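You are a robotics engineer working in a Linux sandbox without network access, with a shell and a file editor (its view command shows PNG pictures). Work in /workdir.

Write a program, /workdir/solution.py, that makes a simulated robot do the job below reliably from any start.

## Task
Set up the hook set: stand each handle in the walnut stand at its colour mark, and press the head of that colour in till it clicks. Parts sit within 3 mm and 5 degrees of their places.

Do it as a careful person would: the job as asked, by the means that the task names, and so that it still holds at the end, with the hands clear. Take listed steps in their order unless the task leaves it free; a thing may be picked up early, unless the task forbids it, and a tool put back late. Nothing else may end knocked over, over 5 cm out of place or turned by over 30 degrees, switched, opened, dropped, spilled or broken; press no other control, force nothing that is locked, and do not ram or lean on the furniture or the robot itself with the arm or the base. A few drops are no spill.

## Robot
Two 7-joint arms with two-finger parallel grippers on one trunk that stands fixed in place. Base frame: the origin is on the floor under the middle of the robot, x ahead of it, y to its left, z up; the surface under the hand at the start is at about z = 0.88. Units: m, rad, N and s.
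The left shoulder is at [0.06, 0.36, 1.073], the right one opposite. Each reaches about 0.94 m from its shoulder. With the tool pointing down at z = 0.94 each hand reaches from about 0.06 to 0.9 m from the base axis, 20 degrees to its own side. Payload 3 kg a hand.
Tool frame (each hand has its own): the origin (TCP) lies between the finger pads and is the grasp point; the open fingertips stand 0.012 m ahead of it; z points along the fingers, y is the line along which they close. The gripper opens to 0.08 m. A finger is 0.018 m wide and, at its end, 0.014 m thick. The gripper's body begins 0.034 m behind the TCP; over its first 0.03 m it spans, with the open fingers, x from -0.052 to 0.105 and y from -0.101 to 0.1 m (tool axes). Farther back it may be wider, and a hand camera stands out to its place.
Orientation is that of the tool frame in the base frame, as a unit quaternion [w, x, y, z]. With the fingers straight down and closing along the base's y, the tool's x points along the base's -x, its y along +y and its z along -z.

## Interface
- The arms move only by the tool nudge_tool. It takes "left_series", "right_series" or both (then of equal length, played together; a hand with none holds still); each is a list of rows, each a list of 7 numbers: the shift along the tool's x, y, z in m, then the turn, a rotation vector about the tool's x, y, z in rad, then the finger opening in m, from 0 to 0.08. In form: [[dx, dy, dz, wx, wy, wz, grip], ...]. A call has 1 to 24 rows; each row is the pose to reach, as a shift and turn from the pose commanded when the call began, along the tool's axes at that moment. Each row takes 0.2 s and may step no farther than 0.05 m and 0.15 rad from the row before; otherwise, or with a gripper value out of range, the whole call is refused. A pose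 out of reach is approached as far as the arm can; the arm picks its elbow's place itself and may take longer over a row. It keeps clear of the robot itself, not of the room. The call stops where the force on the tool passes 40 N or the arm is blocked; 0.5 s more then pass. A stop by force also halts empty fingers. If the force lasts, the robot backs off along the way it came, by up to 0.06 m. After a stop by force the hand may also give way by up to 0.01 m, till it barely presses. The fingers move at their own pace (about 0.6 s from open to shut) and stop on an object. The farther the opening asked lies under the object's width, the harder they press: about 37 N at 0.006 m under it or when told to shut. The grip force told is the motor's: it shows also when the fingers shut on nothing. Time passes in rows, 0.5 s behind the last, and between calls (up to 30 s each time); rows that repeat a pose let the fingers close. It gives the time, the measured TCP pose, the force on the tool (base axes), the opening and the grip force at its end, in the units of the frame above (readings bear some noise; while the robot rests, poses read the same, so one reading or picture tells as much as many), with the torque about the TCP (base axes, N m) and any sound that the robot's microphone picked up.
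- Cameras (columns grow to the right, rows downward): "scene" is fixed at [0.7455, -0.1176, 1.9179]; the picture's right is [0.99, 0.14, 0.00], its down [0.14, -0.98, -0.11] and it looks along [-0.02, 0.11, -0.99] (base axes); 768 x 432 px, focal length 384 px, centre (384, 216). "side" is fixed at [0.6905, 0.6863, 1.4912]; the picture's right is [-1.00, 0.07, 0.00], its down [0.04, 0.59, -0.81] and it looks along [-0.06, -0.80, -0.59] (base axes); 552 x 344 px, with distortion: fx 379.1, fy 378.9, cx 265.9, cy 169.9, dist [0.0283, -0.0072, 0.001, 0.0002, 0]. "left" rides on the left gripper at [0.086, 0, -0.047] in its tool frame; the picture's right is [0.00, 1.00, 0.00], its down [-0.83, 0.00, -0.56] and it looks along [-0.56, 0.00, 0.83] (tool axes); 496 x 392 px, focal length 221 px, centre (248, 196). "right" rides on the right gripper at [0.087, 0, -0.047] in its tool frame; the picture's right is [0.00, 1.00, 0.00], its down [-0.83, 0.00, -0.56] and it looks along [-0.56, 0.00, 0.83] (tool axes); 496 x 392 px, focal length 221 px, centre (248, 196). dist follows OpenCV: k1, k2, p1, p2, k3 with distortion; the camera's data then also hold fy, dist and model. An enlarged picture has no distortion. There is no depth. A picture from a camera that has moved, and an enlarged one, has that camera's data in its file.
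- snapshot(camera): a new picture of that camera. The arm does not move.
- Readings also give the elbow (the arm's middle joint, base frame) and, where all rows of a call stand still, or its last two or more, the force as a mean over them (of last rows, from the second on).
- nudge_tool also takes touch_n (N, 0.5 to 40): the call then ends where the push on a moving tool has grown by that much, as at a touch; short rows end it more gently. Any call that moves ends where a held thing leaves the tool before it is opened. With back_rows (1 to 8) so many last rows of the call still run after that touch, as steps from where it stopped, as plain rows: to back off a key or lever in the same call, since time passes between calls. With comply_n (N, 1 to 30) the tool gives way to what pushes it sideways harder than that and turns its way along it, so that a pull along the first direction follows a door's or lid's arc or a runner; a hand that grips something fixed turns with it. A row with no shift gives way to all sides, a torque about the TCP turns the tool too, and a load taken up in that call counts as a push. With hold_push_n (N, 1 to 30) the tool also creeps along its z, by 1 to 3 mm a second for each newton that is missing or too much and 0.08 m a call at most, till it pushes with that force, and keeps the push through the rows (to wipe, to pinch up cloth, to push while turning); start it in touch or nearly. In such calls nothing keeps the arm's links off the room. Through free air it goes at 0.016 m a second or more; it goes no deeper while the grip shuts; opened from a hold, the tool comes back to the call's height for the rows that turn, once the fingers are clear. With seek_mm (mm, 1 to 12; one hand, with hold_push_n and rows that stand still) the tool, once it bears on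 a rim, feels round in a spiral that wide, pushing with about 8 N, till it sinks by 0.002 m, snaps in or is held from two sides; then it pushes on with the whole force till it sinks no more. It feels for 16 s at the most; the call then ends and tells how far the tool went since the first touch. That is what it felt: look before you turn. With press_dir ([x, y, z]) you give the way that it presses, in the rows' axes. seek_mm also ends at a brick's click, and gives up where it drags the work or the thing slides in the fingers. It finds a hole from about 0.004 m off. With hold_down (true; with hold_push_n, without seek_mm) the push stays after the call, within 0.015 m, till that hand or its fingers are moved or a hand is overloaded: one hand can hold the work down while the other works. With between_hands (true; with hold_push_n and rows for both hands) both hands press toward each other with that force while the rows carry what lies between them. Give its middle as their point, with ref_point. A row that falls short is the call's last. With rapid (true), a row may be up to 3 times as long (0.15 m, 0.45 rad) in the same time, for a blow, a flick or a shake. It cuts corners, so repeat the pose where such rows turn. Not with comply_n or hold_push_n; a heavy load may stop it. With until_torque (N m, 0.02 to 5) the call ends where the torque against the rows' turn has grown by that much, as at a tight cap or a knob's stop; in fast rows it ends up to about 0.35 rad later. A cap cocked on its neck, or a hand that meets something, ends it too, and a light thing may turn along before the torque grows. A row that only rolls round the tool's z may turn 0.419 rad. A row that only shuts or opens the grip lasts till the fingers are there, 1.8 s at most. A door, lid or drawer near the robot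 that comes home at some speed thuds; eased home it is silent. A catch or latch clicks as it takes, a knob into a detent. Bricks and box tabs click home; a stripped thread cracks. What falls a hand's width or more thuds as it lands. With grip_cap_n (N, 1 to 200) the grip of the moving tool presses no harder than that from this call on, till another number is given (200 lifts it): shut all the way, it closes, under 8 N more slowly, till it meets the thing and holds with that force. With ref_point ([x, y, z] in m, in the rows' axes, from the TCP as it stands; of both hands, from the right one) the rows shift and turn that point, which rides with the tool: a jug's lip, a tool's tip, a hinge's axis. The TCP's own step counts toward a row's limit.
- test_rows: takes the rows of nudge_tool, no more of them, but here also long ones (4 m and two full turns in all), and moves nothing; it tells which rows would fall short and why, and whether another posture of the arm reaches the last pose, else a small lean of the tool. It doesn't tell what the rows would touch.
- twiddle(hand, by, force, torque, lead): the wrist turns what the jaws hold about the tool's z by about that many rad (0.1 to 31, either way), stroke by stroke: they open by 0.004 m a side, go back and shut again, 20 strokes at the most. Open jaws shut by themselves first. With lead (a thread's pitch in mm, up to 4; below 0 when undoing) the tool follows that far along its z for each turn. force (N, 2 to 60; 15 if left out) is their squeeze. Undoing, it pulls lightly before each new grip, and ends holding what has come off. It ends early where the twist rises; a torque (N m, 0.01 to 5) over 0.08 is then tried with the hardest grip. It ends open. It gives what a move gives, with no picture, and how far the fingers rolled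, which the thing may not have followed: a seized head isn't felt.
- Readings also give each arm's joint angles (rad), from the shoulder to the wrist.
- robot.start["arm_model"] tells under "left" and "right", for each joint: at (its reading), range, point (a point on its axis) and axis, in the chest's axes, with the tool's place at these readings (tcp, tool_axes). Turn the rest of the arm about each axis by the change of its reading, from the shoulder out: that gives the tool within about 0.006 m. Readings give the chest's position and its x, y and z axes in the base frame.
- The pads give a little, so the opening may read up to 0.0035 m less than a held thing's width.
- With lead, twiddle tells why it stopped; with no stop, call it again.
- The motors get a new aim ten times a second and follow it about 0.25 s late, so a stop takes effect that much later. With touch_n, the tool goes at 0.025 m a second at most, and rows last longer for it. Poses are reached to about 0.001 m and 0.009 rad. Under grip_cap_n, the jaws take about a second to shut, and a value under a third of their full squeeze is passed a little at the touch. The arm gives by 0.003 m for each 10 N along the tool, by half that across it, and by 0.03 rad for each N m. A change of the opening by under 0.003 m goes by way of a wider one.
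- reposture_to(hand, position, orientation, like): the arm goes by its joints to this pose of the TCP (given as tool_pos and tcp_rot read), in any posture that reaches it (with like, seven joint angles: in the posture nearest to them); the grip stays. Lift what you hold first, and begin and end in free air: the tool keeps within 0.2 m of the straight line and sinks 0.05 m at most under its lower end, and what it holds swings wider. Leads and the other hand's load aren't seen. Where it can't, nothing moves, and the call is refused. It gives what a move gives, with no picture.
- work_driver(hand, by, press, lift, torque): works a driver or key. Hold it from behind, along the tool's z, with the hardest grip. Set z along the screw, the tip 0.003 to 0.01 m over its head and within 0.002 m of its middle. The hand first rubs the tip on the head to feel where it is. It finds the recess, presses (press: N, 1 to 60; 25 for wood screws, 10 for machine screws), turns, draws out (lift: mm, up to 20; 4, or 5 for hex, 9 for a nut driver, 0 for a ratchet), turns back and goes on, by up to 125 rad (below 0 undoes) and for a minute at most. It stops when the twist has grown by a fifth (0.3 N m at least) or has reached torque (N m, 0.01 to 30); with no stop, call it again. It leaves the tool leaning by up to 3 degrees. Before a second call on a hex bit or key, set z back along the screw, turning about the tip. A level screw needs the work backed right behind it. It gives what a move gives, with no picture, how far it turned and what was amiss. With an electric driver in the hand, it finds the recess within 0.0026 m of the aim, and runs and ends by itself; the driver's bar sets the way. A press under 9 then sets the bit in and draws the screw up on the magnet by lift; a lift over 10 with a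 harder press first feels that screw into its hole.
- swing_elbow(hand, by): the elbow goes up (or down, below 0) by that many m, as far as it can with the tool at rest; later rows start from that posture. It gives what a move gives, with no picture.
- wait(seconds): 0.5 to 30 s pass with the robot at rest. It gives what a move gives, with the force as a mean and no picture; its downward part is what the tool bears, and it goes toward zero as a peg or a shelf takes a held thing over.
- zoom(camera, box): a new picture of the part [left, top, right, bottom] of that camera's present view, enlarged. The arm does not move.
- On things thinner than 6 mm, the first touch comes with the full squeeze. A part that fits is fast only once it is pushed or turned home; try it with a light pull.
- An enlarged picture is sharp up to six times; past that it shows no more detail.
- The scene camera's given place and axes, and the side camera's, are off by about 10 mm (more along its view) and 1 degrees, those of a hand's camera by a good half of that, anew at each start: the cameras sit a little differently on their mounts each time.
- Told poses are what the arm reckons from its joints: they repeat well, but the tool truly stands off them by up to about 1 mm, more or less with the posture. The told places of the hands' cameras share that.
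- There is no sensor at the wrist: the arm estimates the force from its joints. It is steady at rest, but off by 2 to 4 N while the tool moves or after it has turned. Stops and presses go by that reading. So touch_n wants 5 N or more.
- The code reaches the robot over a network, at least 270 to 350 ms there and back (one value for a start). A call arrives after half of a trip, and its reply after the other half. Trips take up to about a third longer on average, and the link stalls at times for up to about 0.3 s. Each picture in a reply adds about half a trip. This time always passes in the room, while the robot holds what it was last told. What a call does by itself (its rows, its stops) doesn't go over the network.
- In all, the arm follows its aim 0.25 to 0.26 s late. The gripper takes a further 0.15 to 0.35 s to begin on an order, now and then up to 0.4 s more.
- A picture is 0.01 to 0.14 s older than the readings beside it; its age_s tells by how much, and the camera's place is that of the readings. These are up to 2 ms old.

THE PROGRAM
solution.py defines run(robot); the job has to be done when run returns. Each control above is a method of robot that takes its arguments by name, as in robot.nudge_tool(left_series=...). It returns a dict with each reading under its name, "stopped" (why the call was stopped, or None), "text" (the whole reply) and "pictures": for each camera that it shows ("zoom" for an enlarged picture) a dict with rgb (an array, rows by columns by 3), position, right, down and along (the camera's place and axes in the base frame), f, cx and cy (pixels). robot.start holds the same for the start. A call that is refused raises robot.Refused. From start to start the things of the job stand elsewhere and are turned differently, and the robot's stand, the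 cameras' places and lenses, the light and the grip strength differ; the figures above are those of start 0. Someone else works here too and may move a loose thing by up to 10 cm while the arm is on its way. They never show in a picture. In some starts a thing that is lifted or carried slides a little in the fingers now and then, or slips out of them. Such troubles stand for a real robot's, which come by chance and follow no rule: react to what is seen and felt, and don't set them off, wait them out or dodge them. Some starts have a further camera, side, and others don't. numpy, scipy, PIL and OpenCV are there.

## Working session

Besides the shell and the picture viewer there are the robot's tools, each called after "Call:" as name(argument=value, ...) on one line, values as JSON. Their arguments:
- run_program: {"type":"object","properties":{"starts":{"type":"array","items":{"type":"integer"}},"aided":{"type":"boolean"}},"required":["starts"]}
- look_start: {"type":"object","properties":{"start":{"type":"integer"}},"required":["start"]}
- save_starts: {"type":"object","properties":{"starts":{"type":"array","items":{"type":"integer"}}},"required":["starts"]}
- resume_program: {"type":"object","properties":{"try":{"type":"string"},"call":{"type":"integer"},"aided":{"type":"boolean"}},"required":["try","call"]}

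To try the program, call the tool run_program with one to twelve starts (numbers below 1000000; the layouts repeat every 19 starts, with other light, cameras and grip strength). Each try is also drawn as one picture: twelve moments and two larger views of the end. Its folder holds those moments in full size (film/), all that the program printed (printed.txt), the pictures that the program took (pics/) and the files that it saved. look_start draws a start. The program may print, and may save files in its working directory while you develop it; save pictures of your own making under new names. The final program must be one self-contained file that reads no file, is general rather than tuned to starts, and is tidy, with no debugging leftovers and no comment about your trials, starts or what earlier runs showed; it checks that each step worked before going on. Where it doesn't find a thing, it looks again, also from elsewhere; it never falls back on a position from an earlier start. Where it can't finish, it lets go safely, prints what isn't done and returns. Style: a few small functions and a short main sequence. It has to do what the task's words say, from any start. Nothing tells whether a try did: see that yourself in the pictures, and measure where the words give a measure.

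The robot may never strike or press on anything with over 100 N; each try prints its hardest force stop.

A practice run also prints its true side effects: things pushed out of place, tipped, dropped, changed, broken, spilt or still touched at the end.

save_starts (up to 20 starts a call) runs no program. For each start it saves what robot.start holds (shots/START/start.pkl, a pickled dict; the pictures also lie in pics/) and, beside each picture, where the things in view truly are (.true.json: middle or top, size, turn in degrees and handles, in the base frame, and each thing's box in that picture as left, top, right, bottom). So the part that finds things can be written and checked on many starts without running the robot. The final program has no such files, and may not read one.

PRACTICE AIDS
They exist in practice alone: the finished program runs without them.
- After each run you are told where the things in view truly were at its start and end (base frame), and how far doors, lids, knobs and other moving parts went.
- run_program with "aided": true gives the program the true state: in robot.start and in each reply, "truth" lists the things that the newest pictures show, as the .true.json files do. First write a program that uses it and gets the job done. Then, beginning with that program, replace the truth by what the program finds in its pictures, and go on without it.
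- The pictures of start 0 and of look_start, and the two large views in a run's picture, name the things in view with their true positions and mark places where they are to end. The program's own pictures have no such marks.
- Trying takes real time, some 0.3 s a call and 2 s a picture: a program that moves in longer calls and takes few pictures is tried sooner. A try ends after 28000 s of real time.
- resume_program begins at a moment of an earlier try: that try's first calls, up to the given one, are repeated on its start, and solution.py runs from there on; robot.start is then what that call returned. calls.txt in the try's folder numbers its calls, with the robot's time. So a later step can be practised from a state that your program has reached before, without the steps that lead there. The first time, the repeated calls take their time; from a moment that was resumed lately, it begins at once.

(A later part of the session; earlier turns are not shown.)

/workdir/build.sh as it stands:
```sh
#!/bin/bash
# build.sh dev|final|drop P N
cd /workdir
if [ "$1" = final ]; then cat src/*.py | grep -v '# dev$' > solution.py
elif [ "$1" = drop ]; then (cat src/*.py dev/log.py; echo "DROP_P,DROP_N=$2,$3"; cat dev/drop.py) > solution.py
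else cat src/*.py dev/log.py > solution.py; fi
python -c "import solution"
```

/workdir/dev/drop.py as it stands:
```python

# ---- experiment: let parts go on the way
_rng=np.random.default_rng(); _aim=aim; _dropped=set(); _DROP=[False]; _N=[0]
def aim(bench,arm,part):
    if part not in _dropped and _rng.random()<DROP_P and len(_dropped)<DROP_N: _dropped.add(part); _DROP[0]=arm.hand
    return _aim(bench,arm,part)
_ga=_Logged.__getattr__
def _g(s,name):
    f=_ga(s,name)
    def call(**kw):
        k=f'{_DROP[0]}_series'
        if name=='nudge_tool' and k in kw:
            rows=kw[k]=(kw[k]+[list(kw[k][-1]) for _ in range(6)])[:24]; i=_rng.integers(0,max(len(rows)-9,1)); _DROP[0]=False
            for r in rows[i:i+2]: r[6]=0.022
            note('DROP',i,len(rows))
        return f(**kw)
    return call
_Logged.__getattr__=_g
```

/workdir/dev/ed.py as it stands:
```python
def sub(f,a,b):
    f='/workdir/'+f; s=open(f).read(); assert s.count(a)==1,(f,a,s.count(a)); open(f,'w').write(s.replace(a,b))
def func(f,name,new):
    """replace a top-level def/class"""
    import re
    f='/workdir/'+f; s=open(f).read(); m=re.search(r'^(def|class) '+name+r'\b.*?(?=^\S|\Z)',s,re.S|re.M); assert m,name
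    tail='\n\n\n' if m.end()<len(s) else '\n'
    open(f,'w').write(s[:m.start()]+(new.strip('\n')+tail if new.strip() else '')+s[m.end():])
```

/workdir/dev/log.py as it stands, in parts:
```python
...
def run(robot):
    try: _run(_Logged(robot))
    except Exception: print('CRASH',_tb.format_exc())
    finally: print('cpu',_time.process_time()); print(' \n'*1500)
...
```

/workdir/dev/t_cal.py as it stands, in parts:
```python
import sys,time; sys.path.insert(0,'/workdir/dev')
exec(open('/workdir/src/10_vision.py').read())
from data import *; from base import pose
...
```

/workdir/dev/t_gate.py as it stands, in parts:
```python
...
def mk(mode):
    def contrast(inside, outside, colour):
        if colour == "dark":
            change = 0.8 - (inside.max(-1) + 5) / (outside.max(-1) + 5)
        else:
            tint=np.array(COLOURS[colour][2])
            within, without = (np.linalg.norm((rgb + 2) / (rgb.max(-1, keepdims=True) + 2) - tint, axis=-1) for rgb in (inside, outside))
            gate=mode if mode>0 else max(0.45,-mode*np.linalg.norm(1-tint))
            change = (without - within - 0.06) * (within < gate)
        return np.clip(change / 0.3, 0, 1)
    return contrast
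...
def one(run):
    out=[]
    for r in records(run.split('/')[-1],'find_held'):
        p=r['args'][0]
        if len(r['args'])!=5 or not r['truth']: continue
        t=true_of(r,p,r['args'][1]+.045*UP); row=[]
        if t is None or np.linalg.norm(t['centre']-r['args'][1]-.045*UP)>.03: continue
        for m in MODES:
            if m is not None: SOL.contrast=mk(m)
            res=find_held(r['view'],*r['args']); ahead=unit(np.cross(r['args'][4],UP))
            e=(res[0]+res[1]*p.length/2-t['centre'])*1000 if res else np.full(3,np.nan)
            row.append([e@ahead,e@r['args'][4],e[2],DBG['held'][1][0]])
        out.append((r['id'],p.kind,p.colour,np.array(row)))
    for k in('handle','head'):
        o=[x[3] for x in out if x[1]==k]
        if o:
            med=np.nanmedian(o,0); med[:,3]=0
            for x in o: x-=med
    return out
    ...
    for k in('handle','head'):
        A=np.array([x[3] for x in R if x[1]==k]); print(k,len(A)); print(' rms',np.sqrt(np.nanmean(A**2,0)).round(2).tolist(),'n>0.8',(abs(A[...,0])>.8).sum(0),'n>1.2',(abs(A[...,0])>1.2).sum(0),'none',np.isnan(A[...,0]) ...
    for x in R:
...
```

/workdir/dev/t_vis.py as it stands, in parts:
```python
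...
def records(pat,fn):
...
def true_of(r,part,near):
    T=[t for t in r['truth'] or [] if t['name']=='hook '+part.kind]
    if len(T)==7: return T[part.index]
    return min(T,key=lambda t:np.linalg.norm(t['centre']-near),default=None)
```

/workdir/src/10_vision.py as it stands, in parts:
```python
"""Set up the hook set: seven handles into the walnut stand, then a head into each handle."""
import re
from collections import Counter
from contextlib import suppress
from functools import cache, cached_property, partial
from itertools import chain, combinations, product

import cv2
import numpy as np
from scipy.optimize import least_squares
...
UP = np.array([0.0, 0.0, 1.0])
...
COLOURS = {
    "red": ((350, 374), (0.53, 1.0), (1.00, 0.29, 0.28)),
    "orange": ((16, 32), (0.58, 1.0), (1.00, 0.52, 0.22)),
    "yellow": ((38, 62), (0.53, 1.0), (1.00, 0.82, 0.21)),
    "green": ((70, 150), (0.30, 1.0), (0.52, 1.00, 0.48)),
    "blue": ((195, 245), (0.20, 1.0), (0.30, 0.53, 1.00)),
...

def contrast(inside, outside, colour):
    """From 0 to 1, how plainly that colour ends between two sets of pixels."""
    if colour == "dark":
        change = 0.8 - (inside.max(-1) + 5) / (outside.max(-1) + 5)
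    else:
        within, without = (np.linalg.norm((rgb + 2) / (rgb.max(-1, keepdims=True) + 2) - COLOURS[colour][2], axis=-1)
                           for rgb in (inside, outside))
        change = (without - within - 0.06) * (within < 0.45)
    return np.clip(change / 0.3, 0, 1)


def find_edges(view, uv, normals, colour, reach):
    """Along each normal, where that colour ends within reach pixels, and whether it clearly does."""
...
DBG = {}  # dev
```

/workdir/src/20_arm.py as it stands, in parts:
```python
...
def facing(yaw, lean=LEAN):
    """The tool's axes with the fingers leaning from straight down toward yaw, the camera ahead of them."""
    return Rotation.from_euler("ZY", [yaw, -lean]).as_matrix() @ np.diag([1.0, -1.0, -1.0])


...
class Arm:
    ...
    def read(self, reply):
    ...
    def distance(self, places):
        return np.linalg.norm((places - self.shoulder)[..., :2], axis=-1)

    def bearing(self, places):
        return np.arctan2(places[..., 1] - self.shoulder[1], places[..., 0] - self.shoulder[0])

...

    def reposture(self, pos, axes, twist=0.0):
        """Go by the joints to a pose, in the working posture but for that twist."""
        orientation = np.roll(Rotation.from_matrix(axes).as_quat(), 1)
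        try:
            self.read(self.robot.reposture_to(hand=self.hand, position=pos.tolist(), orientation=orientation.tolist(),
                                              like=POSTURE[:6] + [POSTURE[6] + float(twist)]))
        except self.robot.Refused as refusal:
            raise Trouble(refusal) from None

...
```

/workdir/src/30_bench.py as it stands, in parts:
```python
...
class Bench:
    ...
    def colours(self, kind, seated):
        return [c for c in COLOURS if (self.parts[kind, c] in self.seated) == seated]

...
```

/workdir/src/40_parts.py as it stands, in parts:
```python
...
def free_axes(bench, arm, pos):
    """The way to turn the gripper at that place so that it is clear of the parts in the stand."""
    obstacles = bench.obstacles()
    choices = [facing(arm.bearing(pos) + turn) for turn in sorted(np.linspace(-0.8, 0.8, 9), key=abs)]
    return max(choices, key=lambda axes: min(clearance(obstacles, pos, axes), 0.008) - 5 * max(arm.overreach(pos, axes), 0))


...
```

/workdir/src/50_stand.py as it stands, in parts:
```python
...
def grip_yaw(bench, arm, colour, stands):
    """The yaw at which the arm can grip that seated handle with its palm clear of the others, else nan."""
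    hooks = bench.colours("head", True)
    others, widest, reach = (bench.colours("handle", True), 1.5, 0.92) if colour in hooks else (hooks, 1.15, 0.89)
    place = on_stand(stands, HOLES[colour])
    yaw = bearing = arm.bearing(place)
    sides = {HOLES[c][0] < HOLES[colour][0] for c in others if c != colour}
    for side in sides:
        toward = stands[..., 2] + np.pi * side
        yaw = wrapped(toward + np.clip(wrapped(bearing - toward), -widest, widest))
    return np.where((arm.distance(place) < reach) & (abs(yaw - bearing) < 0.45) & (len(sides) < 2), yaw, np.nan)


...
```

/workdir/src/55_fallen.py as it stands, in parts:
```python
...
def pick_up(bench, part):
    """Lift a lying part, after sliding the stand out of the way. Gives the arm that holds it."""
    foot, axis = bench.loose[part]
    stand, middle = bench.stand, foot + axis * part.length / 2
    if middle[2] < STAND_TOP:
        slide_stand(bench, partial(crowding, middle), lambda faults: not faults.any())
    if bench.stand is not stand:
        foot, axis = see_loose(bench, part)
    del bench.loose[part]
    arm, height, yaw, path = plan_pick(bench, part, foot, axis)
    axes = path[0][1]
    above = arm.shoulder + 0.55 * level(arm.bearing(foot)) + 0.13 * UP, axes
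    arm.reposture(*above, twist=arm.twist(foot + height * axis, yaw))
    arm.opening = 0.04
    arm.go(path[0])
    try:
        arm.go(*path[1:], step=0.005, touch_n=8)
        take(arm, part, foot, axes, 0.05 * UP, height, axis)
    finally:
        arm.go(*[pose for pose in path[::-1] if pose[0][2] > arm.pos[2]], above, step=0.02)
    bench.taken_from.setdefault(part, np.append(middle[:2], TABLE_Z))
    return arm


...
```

```bash
cd /workdir/dev && python - <<'EOF'
s=open('t_gate.py').read()
a=s.index("            within, without"); b=s.index("        return np.clip(change / 0.3")
s=s[:a]+'''            change=-1
            for k,gate,off,gain in mode:
                t=1-k*(1-tint)
                within, without = (np.linalg.norm((rgb + 2) / (rgb.max(-1, keepdims=True) + 2) - t, axis=-1) for rgb in (inside, outside))
                change = np.maximum(change,gain*(without - within - off) * (within < gate))
'''+s[b:]
s=s.replace("if len(r['args'])!=5 or not r['truth']: continue","if len(r['args'])!=5 or not r['truth'] or not eval(sys.argv[3]): continue").replace("A=np.array([x[3] for x in R if x[1]==k]); print(k,len(A));","A=np.array([x[3] for x in R if x[1]==k]); print(k,len(A)); len(A) and")
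open('t_gate2.py','w').write(s)
EOF
time OMP_NUM_THREADS=1 python t_gate2.py '015_start2* 019*' '[[(1,.6,.06,1)],[(1,.45,.06,1),(.55,.25,.03,1.5)],[(1,.6,.06,1),(.6,.2,.02,2)]]' "p.kind=='handle' and p.colour in ('red','orange')"
```

```text
handle 48
 rms [[0.54, 0.3, 0.38, 0.59], [0.4, 0.28, 0.46, 0.63], [0.34, 0.29, 0.44, 0.64]] n>0.8 [5 2 2] n>1.2 [4 1 0] none [0 0 0]
head 0
019_start14#205 handle red [1.  1.7 0.4] [ 0.  -0.3 -0.3] [0.38 0.38 0.48]
019_start14#313 handle red [1.4 0.7 1.1] [-0.3 -0.6 -0.6] [0.31 0.35 0.33]
019_start14#334 handle red [1.7 0.8 0. ] [-0.  -0.3  0.9] [0.4  0.44 0.58]
019_start14#347 handle red [-1.3 -0.5 -0.4] [ 0.4  0.  -0. ] [0.67 0.65 0.69]
019_start14#459 handle red [-1.5 -0.7 -0.7] [0.7 0.3 0.3] [0.35 0.52 0.54]
real	2m31.042s
user	3m48.240s
sys	0m9.080s
```

```bash
cd /workdir && python - <<'EOF'
import sys; sys.path.insert(0,'dev')
from ed import *
func('src/10_vision.py','contrast','''
def contrast(inside, outside, colour):
    """From 0 to 1, how plainly that colour, be it full or paled by a sheen, ends between two sets of pixels."""
    if colour == "dark":
        return np.clip((0.8 - (inside.max(-1) + 5) / (outside.max(-1) + 5)) / 0.3, 0, 1)
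    tints, change = [(rgb + 2) / (rgb.max(-1, keepdims=True) + 2) for rgb in (inside, outside)], 0
    for strength in (1.0, 0.6):
        own = 1 - strength + strength * np.array(COLOURS[colour][2], np.float32)
        within, without = (np.linalg.norm(tint - own, axis=-1) / strength for tint in tints)
        change = np.maximum(change, (without - within - 0.06 * strength) * (within < 0.6 * strength))
    return np.minimum(change / 0.3, 1)
''')
sub('src/40_parts.py',"    choices = [facing(arm.bearing(pos) + turn) for turn in sorted(np.linspace(-0.8, 0.8, 9), key=abs)]","    choices = [facing(arm.bearing(pos) + arm.side * twist) for twist in sorted(np.linspace(-0.4, 1.0, 8), key=abs)]")
sub('src/55_fallen.py',"""    bench.taken_from.setdefault(part,""","""    arm.reposture(above[0], facing(arm.bearing(foot), 0.0), twist=0.0)
    bench.taken_from.setdefault(part,""".replace(", twist=0.0",""))
sub('src/55_fallen.py',"0.55 * level","0.58 * level")
EOF
./build.sh dev; cd dev; cat > t_reg.py <<'EOF'
"""replay find_stand / find_upright / find_held with present code and compare errors with the recorded results"""
from t_vis import *
from multiprocessing import Pool
def err(r,res):
    if res is None: return np.full(2,np.nan)
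    if r['fn']=='find_stand':
        T=[x for x in r['truth'] if 'walnut' in x['name']]
        if not T: return np.full(2,99)
        ts=np.array([*T[0]['centre'][:2],np.radians(T[0]['yaw'])]); return (res-ts)[:2]*1000
    p=r['args'][0]; c=res+p.length/2*UP if r['fn']!='find_held' else res[0]+res[1]*p.length/2
    t=true_of(r,p,c); return (c-t['centre'])[:2]*1000 if t else np.full(2,99)
def one(run):
    out=[]
    for i,r in enumerate(records(run.split('/')[-1],sys.argv[2])):
        if i%int(sys.argv[3]) or not r['truth']: continue
        out.append((r['id'],str(r['args'][0]) if r['args'] else '',np.array([err(r,r['res']),err(r,getattr(SOL,r['fn'])(r['view'],*r['args']))])))
    if out:
        med=np.nanmedian([x[2] for x in out],0)
        for x in out: x[2][:]-=med
    return out
if __name__=='__main__':
    cv2.setNumThreads(1)
    R=sum(Pool().map(one,[d for p in sys.argv[1].split() for d in sorted(glob.glob('/workdir/runs/'+p))],1),[])
    A=np.linalg.norm([x[2] for x in R],axis=2); lim=float(sys.argv[4])
    print(len(A),'median',np.nanmedian(A,0),'p90',np.nanpercentile(A,90,axis=0),'n>lim',(A>lim).sum(0),'none',np.isnan(A).sum(0))
    for x,a in zip(R,A):
        if not np.all(a<lim) and not np.all(np.isnan(a)) and not abs(a[0]-a[1])<.3: print(*x[:2],a.round(1))
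EOF
export OMP_NUM_THREADS=1; time python t_reg.py '015* 016*' find_stand 3 1.5; time python t_reg.py '015* 016*' find_upright 1 2.5;
```

```text
150 median [0.7376 0.7323] p90 [2.2684 2.2803] n>lim [35 35] none [11 11]
015_start21#4  [11.9 11.3]
015_start24#4  [6.4 6.8]
015_start28#4  [2.9 3.5]
276 median [0.6405 0.6384] p90 [1.4205 1.4423] n>lim [1 6] none [27 31]
015_start20#114 purple handle [ nan 10.4]
015_start20#128 purple handle [1.1 nan]
015_start21#177 pink head [0.9 nan]
015_start22#176 pink head [0.1 nan]
015_start23#182 pink head [1.9 7.1]
015_start24#158 pink head [0.5 5.7]
015_start25#213 red head [2.  2.7]
015_start25#213 yellow head [1.2 nan]
015_start25#213 pink head [ 1. nan]
015_start7#170 purple head [  nan 411.7]
016_start18#36 pink handle [0.2 nan]
real	0m25.120s
user	0m46.044s
sys	0m1.004s

real	0m14.433s
user	0m26.708s
sys	0m1.032s
```

```bash
cd /workdir/dev; export OMP_NUM_THREADS=1; time python t_reg.py '015* 016* 019*' find_held 1 1.2
```

```text
324 median [0.725  0.6181] p90 [1.5525 1.3438] n>lim [56 44] none [0 0]
015_start19#90 red handle [2.  1.7]
015_start19#120 pink handle [1.5 0.9]
015_start19#142 pink handle [1.6 0.8]
015_start19#153 pink handle [2.6 0.3]
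015_start19#239 pink handle [1.4 0.2]
015_start19#462 blue handle [1.6 1.3]
015_start25#45 purple handle [1.2 0.4]
015_start25#105 green handle [1.4 0.6]
015_start25#120 blue handle [1.5 0.7]
015_start25#148 red handle [2.4 0.7]
015_start25#156 red handle [1.8 1. ]
015_start25#173 orange handle [1.6 0.8]
015_start25#222 pink head [3.  3.7]
015_start25#241 purple head [3.1 3.8]
015_start25#260 blue head [2.1 2.7]
015_start25#276 green head [2.5 3.2]
015_start25#293 yellow head [2.8 3.3]
015_start25#309 orange head [2.7 3.3]
015_start25#328 red head [2.3 2.9]
019_start10#77 blue handle [1.8 0.4]
019_start13#146 red handle [1.3 0.7]
019_start13#156 red handle [1.2 0.5]
019_start13#246 purple head [0.3 1.4]
019_start14#202 red handle [3.7 0.8]
019_start14#205 red handle [1.6 2. ]
019_start14#306 red handle [1.4 0.3]
019_start14#320 red handle [1.8 0.4]
019_start14#334 red handle [2.1 1. ]
real	2m50.483s
user	5m17.318s
sys	0m7.108s
```

```bash
cd /workdir && python - <<'EOF'
import sys; sys.path.insert(0,'dev')
from ed import *
func('src/10_vision.py','contrast','''
def contrast(inside, outside, colour):
    """From 0 to 1, how plainly that colour, be it full or paled by a sheen, ends between two sets of pixels."""
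    if colour == "dark":
        return np.clip((0.8 - (inside.max(-1) + 5) / (outside.max(-1) + 5)) / 0.3, 0, 1)
    tints = [(rgb + 2) / (rgb.max(-1, keepdims=True) + 2) for rgb in (inside, outside)]
    full, change = np.array(COLOURS[colour][2], np.float32), 0
    for own, leeway, scale in ((full, 0.45, 0.3), (0.4 + 0.6 * full, 0.2 * np.linalg.norm(1 - full), 0.15)):
        within, without = (np.linalg.norm(tint - own, axis=-1) for tint in tints)
        change = np.maximum(change, ((without - within) / scale - 0.2) * (within < leeway))
    return np.minimum(change, 1)
''')
EOF
./build.sh dev; cd dev; sed -i "s/    if out:/    for k in ('handle','head',''):\n      o=[x for x in out if x[1].split(' ')[-1]==k]\n      if o:/; s/for x in out\],0)/for x in o],0)/; s/for x in out: x\[2\]/for x in o: x[2]/" t_reg.py; export OMP_NUM_THREADS=1; python t_reg.py '013* 015* 016* 018* 019*' find_upright 1 2.5;  python t_reg.py '015* 016* 019*' find_held 1 1.2
```

```text
324 median [0.4291 0.3961] p90 [0.9808 0.772 ] n>lim [21  7] none [0 0]
015_start19#90 red handle [2.1 1.7]
015_start19#142 pink handle [1.3 0.6]
015_start19#153 pink handle [2.3 0.4]
015_start19#164 pink handle [1.3 0.8]
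015_start19#239 pink handle [1.7 0.3]
015_start19#261 pink handle [1.3 0.1]
015_start19#349 pink handle [1.3 0.2]
015_start20#367 orange head [0.5 1.4]
015_start21#289 pink head [0.9 1.3]
015_start25#148 red handle [2.2 0.1]
019_start10#77 blue handle [1.8 0.5]
019_start13#156 red handle [1.4 0.2]
019_start14#67 green handle [1.3 0.2]
019_start14#81 yellow handle [1.7 0.6]
019_start14#202 red handle [2.9 0.6]
019_start14#334 red handle [1.3 0.9]
019_start14#380 purple handle [1.7 0.3]
019_start14#422 pink handle [1.9 0.8]
019_start14#459 red handle [1.5 0.7]multiprocessing.pool.RemoteTraceback: 
"""
Traceback (most recent call last):
  File "/workdir/dev/t_reg.py", line 16, in one
    out.append((r['id'],str(r['args'][0]) if r['args'] else '',np.array([err(r,r['res']),err(r,getattr(SOL,r['fn'])(r['view'],*r['args']))])))
                                                                                               ~~~~~~~~~~~~~~~~~~~~^^^^^^^^^^^^^^^^^^^^^^
  File "/workdir/solution.py", line 1276, in g
    r=f(view,*a)
TypeError: find_upright() takes 5 positional arguments but 6 were given
"""

The above exception was the direct cause of the following exception:

Traceback (most recent call last):
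  File "/workdir/dev/t_reg.py", line 25, in <module>
    R=sum(Pool().map(one,[d for p in sys.argv[1].split() for d in sorted(glob.glob('/workdir/runs/'+p))],1),[])
          ~~~~~~~~~~^^^^^^^^^^^^^^^^^^^^^^^^^^^^^^^^^^^^^^^^^^^^^^^^^^^^^^^^^^^^^^^^^^^^^^^^^^^^^^^^^^^^^^^
TypeError: find_upright() takes 5 positional arguments but 6 were given
```

```bash
cd /workdir/dev; export OMP_NUM_THREADS=1; python t_reg.py '015* 016* 018* 019*' find_upright 1 2.5; python t_reg.py '015* 016* 019*' find_stand 2 1.5
```

```text
825 median [0.4055 0.4006] p90 [0.7977 0.7972] n>lim [16 18] none [193 198]
015_start20#114 purple handle [ nan 10.7]
015_start20#128 purple handle [0.9 nan]
015_start22#176 pink head [0.2 nan]
015_start25#213 yellow head [0.6 nan]
015_start7#164 pink head [nan 0.2]
016_start18#36 pink handle [0.4 nan]
018_start4#211 yellow head [0.7 nan]
018_start4#355 green head [34.9  nan]
018_start5#479 orange head [30.5 31.1]
018_start6#484 blue head [1.2 3.2]
018_start8#314 purple head [nan 20.]
019_start11#207 green head [0.4 nan]
019_start11#350 orange head [24.9  nan]
019_start11#545 orange head [24.5  nan]
019_start9#39 green handle [0.3 nan]
019_start9#156 pink handle [ nan 12.7]
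019_start9#159 purple handle [  nan 336.4]
019_start9#387 pink head [22.  14.8]
019_start9#443 pink head [30.  27.7]
332 median [0.6808 0.6864] p90 [2.5521 2.7245] n>lim [69 69] none [20 20]
015_start21#4  [12.  11.4]
016_start19#20  [6.7 8.1]
019_start11#20  [2.3 2.7]
```

```bash
cd /workdir/dev; export OMP_NUM_THREADS=1; python - <<'EOF'
s=open('t_reg.py').read()
s=s.replace("def one(run):","""import re
NEW=SOL.contrast; _ns=dict(vars(SOL)); exec(re.search(r'^def contrast.*?(?=^def )',open('/workdir/src_rescue1/10_vision.py').read(),re.S|re.M).group(0),_ns); OLD=_ns['contrast']
def both(r):
    o=[]
    for c in (OLD,NEW):
        SOL.contrast=c; o.append(err(r,getattr(SOL,r['fn'])(r['view'],*r['args']))); r['id']+=' '+str(DBG.pop('found',''))
    return np.array(o)
def one(run):""")
a=s.index("        out.append((r['id'],str"); b=s.index("    for k in")
s=s[:a]+"        e=both(r); out.append((r['id'],str(r['args'][0]) if r['args'] else '',e))\n"+s[b:]
open('t_reg2.py','w').write(s)
EOF
python t_reg2.py '015* 016* 018* 019*' find_upright 1 2.5
```

```text
825 median [0.4044 0.4006] p90 [0.812  0.7972] n>lim [18 18] none [197 198]
015_start20#114 [0.0208 0.4375] [0.4167 0.1875] purple handle [ nan 10.7]
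015_start7#170 [0.2083 0.4167] [0.0833 0.375 ] red head [155.2   nan]
018_start5#479 [0.4583 0.3125] [0.6875 0.2917] orange head [30.5 31.1]
018_start6#484 [0.4375 0.2083] [0.25   0.3125] blue head [1.2 3.2]
018_start8#314 [0.2083 0.1667] [0.5    0.0833] purple head [nan 20.]
019_start11#350 [0.5625 0.0208] [0.375  0.0208] orange head [24.9  nan]
019_start11#545 [0.5208 0.0417] [0.3958 0.0417] orange head [24.5  nan]
019_start9#159 [0.5833 0.    ] [0.625 0.   ] purple handle [338.6 336.4]
019_start9#387 [0.5    0.2708] [0.3542 0.3542] pink head [22.  14.8]
019_start9#443 [0.5417 0.125 ] [0.4167 0.1875] pink head [30.  27.7]
```

```bash
cd /workdir && cat > dev/t_side.py <<'EOF'
import json,glob,re,sys,numpy as np
from scipy.spatial.transform import Rotation as R
rows=[]
for d in [d for p in sys.argv[1].split() for d in sorted(glob.glob('runs/'+p))]:
    L={e['n']:e for e in map(json.loads,open(d+'/log.jsonl'))}
    for m in re.finditer(r'#(\d+) gap (\S+) \[(.*?)\]',open(d+'/printed.txt').read()):
        e=L[int(m[1])]; h='left' if 'left_series' in e['kw'] else 'right'
        A=R.from_quat(np.roll(e[h+'_tcp_rot'],-1)).as_matrix(); p=np.array(e[h+'_tool_pos'])
        if -0.7<A[2,2]<-.4:
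            s=1 if h=='left' else -1; v=p[:2]-[.06,.36*s]
            rows.append((round(np.hypot(*v),3),round(s*(np.arctan2(A[1,2],A[0,2])-np.arctan2(v[1],v[0])),2),d[5:],m[1],h,m[2],np.round(e[h+'_joint angles'],1).tolist(),e[h+'_elbow'][2]))
for r in sorted(rows)[:22]: print(*r)
print(len(rows))
EOF
python dev/t_side.py '01[3-9]*'
```

```text
0.611 -0.0 019_start11 650 left 0.0285 [0.7, 0.3, -0.3, 2.5, -0.1, -0.6, -3.0] 1.3499
0.643 -0.01 019_start11 661 left 0.0139 [0.5, 0.4, -0.0, 2.4, -0.0, -0.5, -3.1] 1.3369
0.646 0.0 019_start11 837 left 0.0139 [0.5, 0.4, -0.0, 2.3, -0.0, -0.5, -3.1] 1.336
0.661 -0.22 019_start13 372 left 0.0142 [2.6, -0.5, -2.4, 2.3, -0.0, -0.4, -3.6] 1.3172
0.676 0.01 019_start11 527 left 0.0143 [2.4, -1.0, -1.8, 2.0, -2.3, 0.6, -1.7] 1.2289
0.677 -0.0 019_start11 724 left 0.0139 [0.9, 0.5, -0.4, 2.2, -0.3, -0.5, -2.8] 1.323
0.681 -0.0 019_start11 575 left 0.0143 [0.5, 0.4, 0.2, 2.2, 0.1, -0.5, -3.3] 1.323
0.694 -0.0 019_start11 966 left 0.0139 [0.4, 0.5, 0.2, 2.2, 0.1, -0.5, -3.3] 1.318
0.7 0.0 019_start11 891 left 0.0139 [0.4, 0.5, 0.1, 2.1, 0.1, -0.4, -3.3] 1.3152
0.706 0.0 019_start11 852 left 0.0139 [0.6, 0.5, 0.1, 2.1, 0.1, -0.4, -3.3] 1.3129
0.725 -0.0 019_start10 620 left 0.014 [0.6, 0.6, -0.4, 2.0, -0.4, -0.4, -2.6] 1.2989
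0.737 0.0 018_start4 561 left 0.0142 [0.7, 0.6, -0.0, 2.0, -0.1, -0.4, -3.1] 1.2979
0.753 -0.0 018_start4 510 left 0.0142 [0.5, 0.6, 0.0, 1.9, 0.0, -0.3, -3.2] 1.2891
0.847 -0.2 019_start9 503 right 0.0143 [0.0, 0.9, 0.4, 1.5, -0.3, -0.1, -3.2] 1.2118
0.849 -0.31 017_start1 311 left 0.014 [-0.1, 1.0, 0.7, 1.4, -0.6, 0.0, -3.3] 1.189
15
```

```bash
cd /workdir && python - <<'EOF'
import sys; sys.path.insert(0,'dev')
from ed import *
sub('src/50_stand.py','''    others, widest, reach = (bench.colours("handle", True), 1.5, 0.92) if colour in hooks else (hooks, 1.15, 0.89)
''','''    others, widest = (bench.colours("handle", True), 1.5) if colour in hooks else (hooks, 1.15)
    near, far = (0.65, 0.92) if colour in hooks else (0.5, 0.89)
''')
sub('src/50_stand.py','''    return np.where((arm.distance(place) < reach) & (abs(yaw - bearing) < 0.45) & (len(sides) < 2), yaw, np.nan)
''','''    within = (near < arm.distance(place)) & (arm.distance(place) < far) & (abs(yaw - bearing) < 0.45)
    return np.where(within & (len(sides) < 2), yaw, np.nan)
''')
EOF
./build.sh dev; for d in runs/01[3-9]*; do n=${d##*start}; echo $((n%19)) $n $(grep -m3 " home " $d/printed.txt | tail -1) $(grep -m2 " front " $d/printed.txt | tail -1); done | sort -n | uniq | cut -c1-80; cat dev/t_plan.py
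```

```text
0 0 #33 home [ 0.7911 -0.0632 -1.0809] #33 front 0.57
0 19 #33 home [ 0.7906 -0.0637 -1.0815] #33 front 0.57
0 19 #33 home [ 0.7906 -0.0642 -1.083 ] #33 front 0.57
1 1 #33 home [ 0.8615 -0.0587 0.0072] #33 front 0.62
1 1 #33 home [ 0.8615 -0.0587 0.0081] #33 front 0.62
1 20 #33 home [ 0.8613 -0.0562 0.0042] #33 front 0.622
2 2 #33 home [ 0.7969 -0.0247 2.9037] #33 front 0.57
2 21 #33 home [ 0.796 -0.0245 2.9043] #33 front 0.57
3 22 #33 home [ 0.8402 0.0582 -1.3412] #33 front 0.57
3 3 #33 home [ 0.8411 0.0601 -1.338 ] #33 front 0.572
4 23 #33 home [0.8189 0.0497 0.8213] #33 front 0.572
4 4 #33 home [0.8183 0.0502 0.8196] #33 front 0.572
5 24 #33 home [0.7997 0.0502 2.4583] #33 front 0.57
5 5 #33 home [0.7994 0.0499 2.4579] #33 front 0.57
6 25 #20 home [0.9185 0.0057 1.7275] #33 front 0.57
6 6 #33 home [0.9054 0.0173 1.7371] #33 front 0.572
7 26 #33 home [0.8388 0.0638 1.4253] #33 front 0.57
7 7 #33 home [0.8399 0.0627 1.4194] #33 front 0.57
8 27 #33 home [0.7844 0.0831 3.0084] #33 front 0.57
8 8 #33 home [0.7848 0.0833 3.0117] #33 front 0.57
9 28 #33 home [ 0.8125 0.0925 -0.9373] #33 front 0.622
9 9 #33 home [ 0.8131 0.0926 -0.9328] #33 front 0.622
9 9 #33 home [ 0.8132 0.0925 -0.9327] #33 front 0.622
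10 10 #17 home [ 0.8786 -0.0245 -1.5886] #17 front 0.572
10 10 #33 home [ 0.8788 -0.0253 -1.5889] #33 front 0.572
10 29 #33 home [ 0.8778 -0.0255 -1.594 ] #33 front 0.57
11 11 #33 home [ 0.7768 0.0526 -2.8549] #33 front 0.57
11 11 #33 home [ 0.777 0.0519 -2.8571] #33 front 0.57
12 12 #33 home [0.7778 0.028 0.1636] #33 front 0.57
12 12 #33 home [0.778 0.0288 0.1672] #33 front 0.57
13 13 #33 home [0.8039 0.08 0.8324] #33 front 0.57
13 13 #33 home [0.804 0.0793 0.8324] #33 front 0.57
14 14 #33 home [ 0.7591 -0.0265 -0.7036] #33 front 0.57
14 14 #33 home [ 0.7591 -0.0266 -0.7054] #33 front 0.57
15 15 #33 home [ 0.7873 -0.0553 -2.9845] #33 front 0.57
16 16 #33 home [ 0.8715 0.0292 -1.4944] #33 front 0.57
17 17 #33 home [ 0.7971 0.041 -2.5782] #33 front 0.57
18 18 #33 home [0.7974 0.0292 2.0662] #33 front 0.572
18 18 #33 home [0.7978 0.0291 2.0681] #33 front 0.572
import sys,time,pickle; sys.path.insert(0,'/workdir/dev'); sys.path.insert(0,'/workdir')
import solution as S, numpy as np, cv2
from solution import *
from lay import layout
class Rb: pass
def block(T):
    P=np.array([t['centre'][:2] for t in T],np.float32); (c,wh,a)=cv2.minAreaRect(P*1000)
    a=np.radians(a+(0 if wh[0]>wh[1] else 90)); return np.array([c[0]/1000,c[1]/1000,a])
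def sim(i,seed):
    rng=np.random.default_rng(seed*100+i)
    r=Rb(); r.start=pickle.load(open(f'/workdir/shots/{i}/start.pkl','rb')); b=Bench(r)
    s,ha,he=layout(i); b.stand=np.array([*s['centre'][:2],np.radians(s['yaw'])])
    p=r.start['pictures']['scene']; v=View(p,white_of(p['rgb']),np.zeros(6)); st=find_stand(v)
    b.front=FR[i] if i in FR else find_front(v)+(0 if st is None else b.stand[0]-st[0])
    places=grid([.75,0],[.35,.5],TABLE_Z); m=np.ones(places.shape[:2],np.uint8)
    for B in (block(ha),block(he)): cv2.fillConvexPoly(m,((on_stand(B,CORNERS*[.19,.09])-places[0,0])[:,1::-1]/CELL).round().astype(np.int32),0)
    D=CELL*cv2.distanceTransform(m,cv2.DIST_L2,5)
    if seed:
        for _ in range(200):
            c=b.stand+np.r_[rng.uniform(.04,.1)*level(rng.uniform(0,7))[:2],rng.uniform(-.3,.3)]
            if room(b,places,D,c)>.01 and on_stand(c,RIM)[:,0].min()>b.front: b.stand=c;break
    b.home=b.stand.copy(); log=[]; mr=[room(b,places,D,b.stand)]
    S.survey=lambda b:(places,D)
    def pull(b,arm,c,goal):
        d=np.linalg.norm(on_stand(goal,HOLES[c])-on_stand(b.stand,HOLES[c]))
        log.append('[%s%d %d]'%(arm.hand[0].upper(),list(COLOURS).index(c),round(d*100))); b.stand=goal+rng.normal(0,[.003,.003,.01+(1.2 if c=='green' else .3)*d]); mr.append(room(b,places,D,b.stand)); return True
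    S.pull=pull
    for kind,ch in (('handle',next_handle),('head',next_head)):
        while cs:=b.colours(kind,False):
            c=ch(b,cs); e=beyond_reach(b,b.arms[kind],[c],b.stand)[0]; log.append(str(list(COLOURS).index(c))+('(%s%d)'%('!!' if e>.025 else '',e*1000) if e else '')); p=b.parts[kind,c]; pos=np.r_[(ha if kind=='handle' else he)[p.index]['centre'][:2],p.stored_z+p.grip_at]; A=b.arms[kind]; ax=free_axes(b,A,pos)
            cl=clearance(np.reshape([on_stand(b.stand,HOLES[q.colour],q.seated_z+h) for q in b.seated for h in np.linspace(.02,q.length,15)],(-1,3)),pos,ax); tn=np.linalg.norm(turn_between(ax,facing(A.bearing(pos))))
            if tn>.01 or cl<.015: log.append('<%.1f %d>'%(tn,cl*1000))
            b.seated.add(p)
        log.append('|')
    put_stand_back(b)
    print(i,seed,'front %.3f'%b.front,b.home.round(2),''.join(log),'off %.3f %.0f'%(np.linalg.norm((b.stand-b.home)[:2]),np.degrees(wrapped(b.stand[2]-b.home[2]))),'room %.3f %.3f'%(mr[0],min(mr)),flush=True)
FR={}
if __name__=='__main__':
  for seed in eval(sys.argv[1]):
    for i in (eval(sys.argv[2]) if len(sys.argv)>2 else range(19)): sim(i,seed)
```

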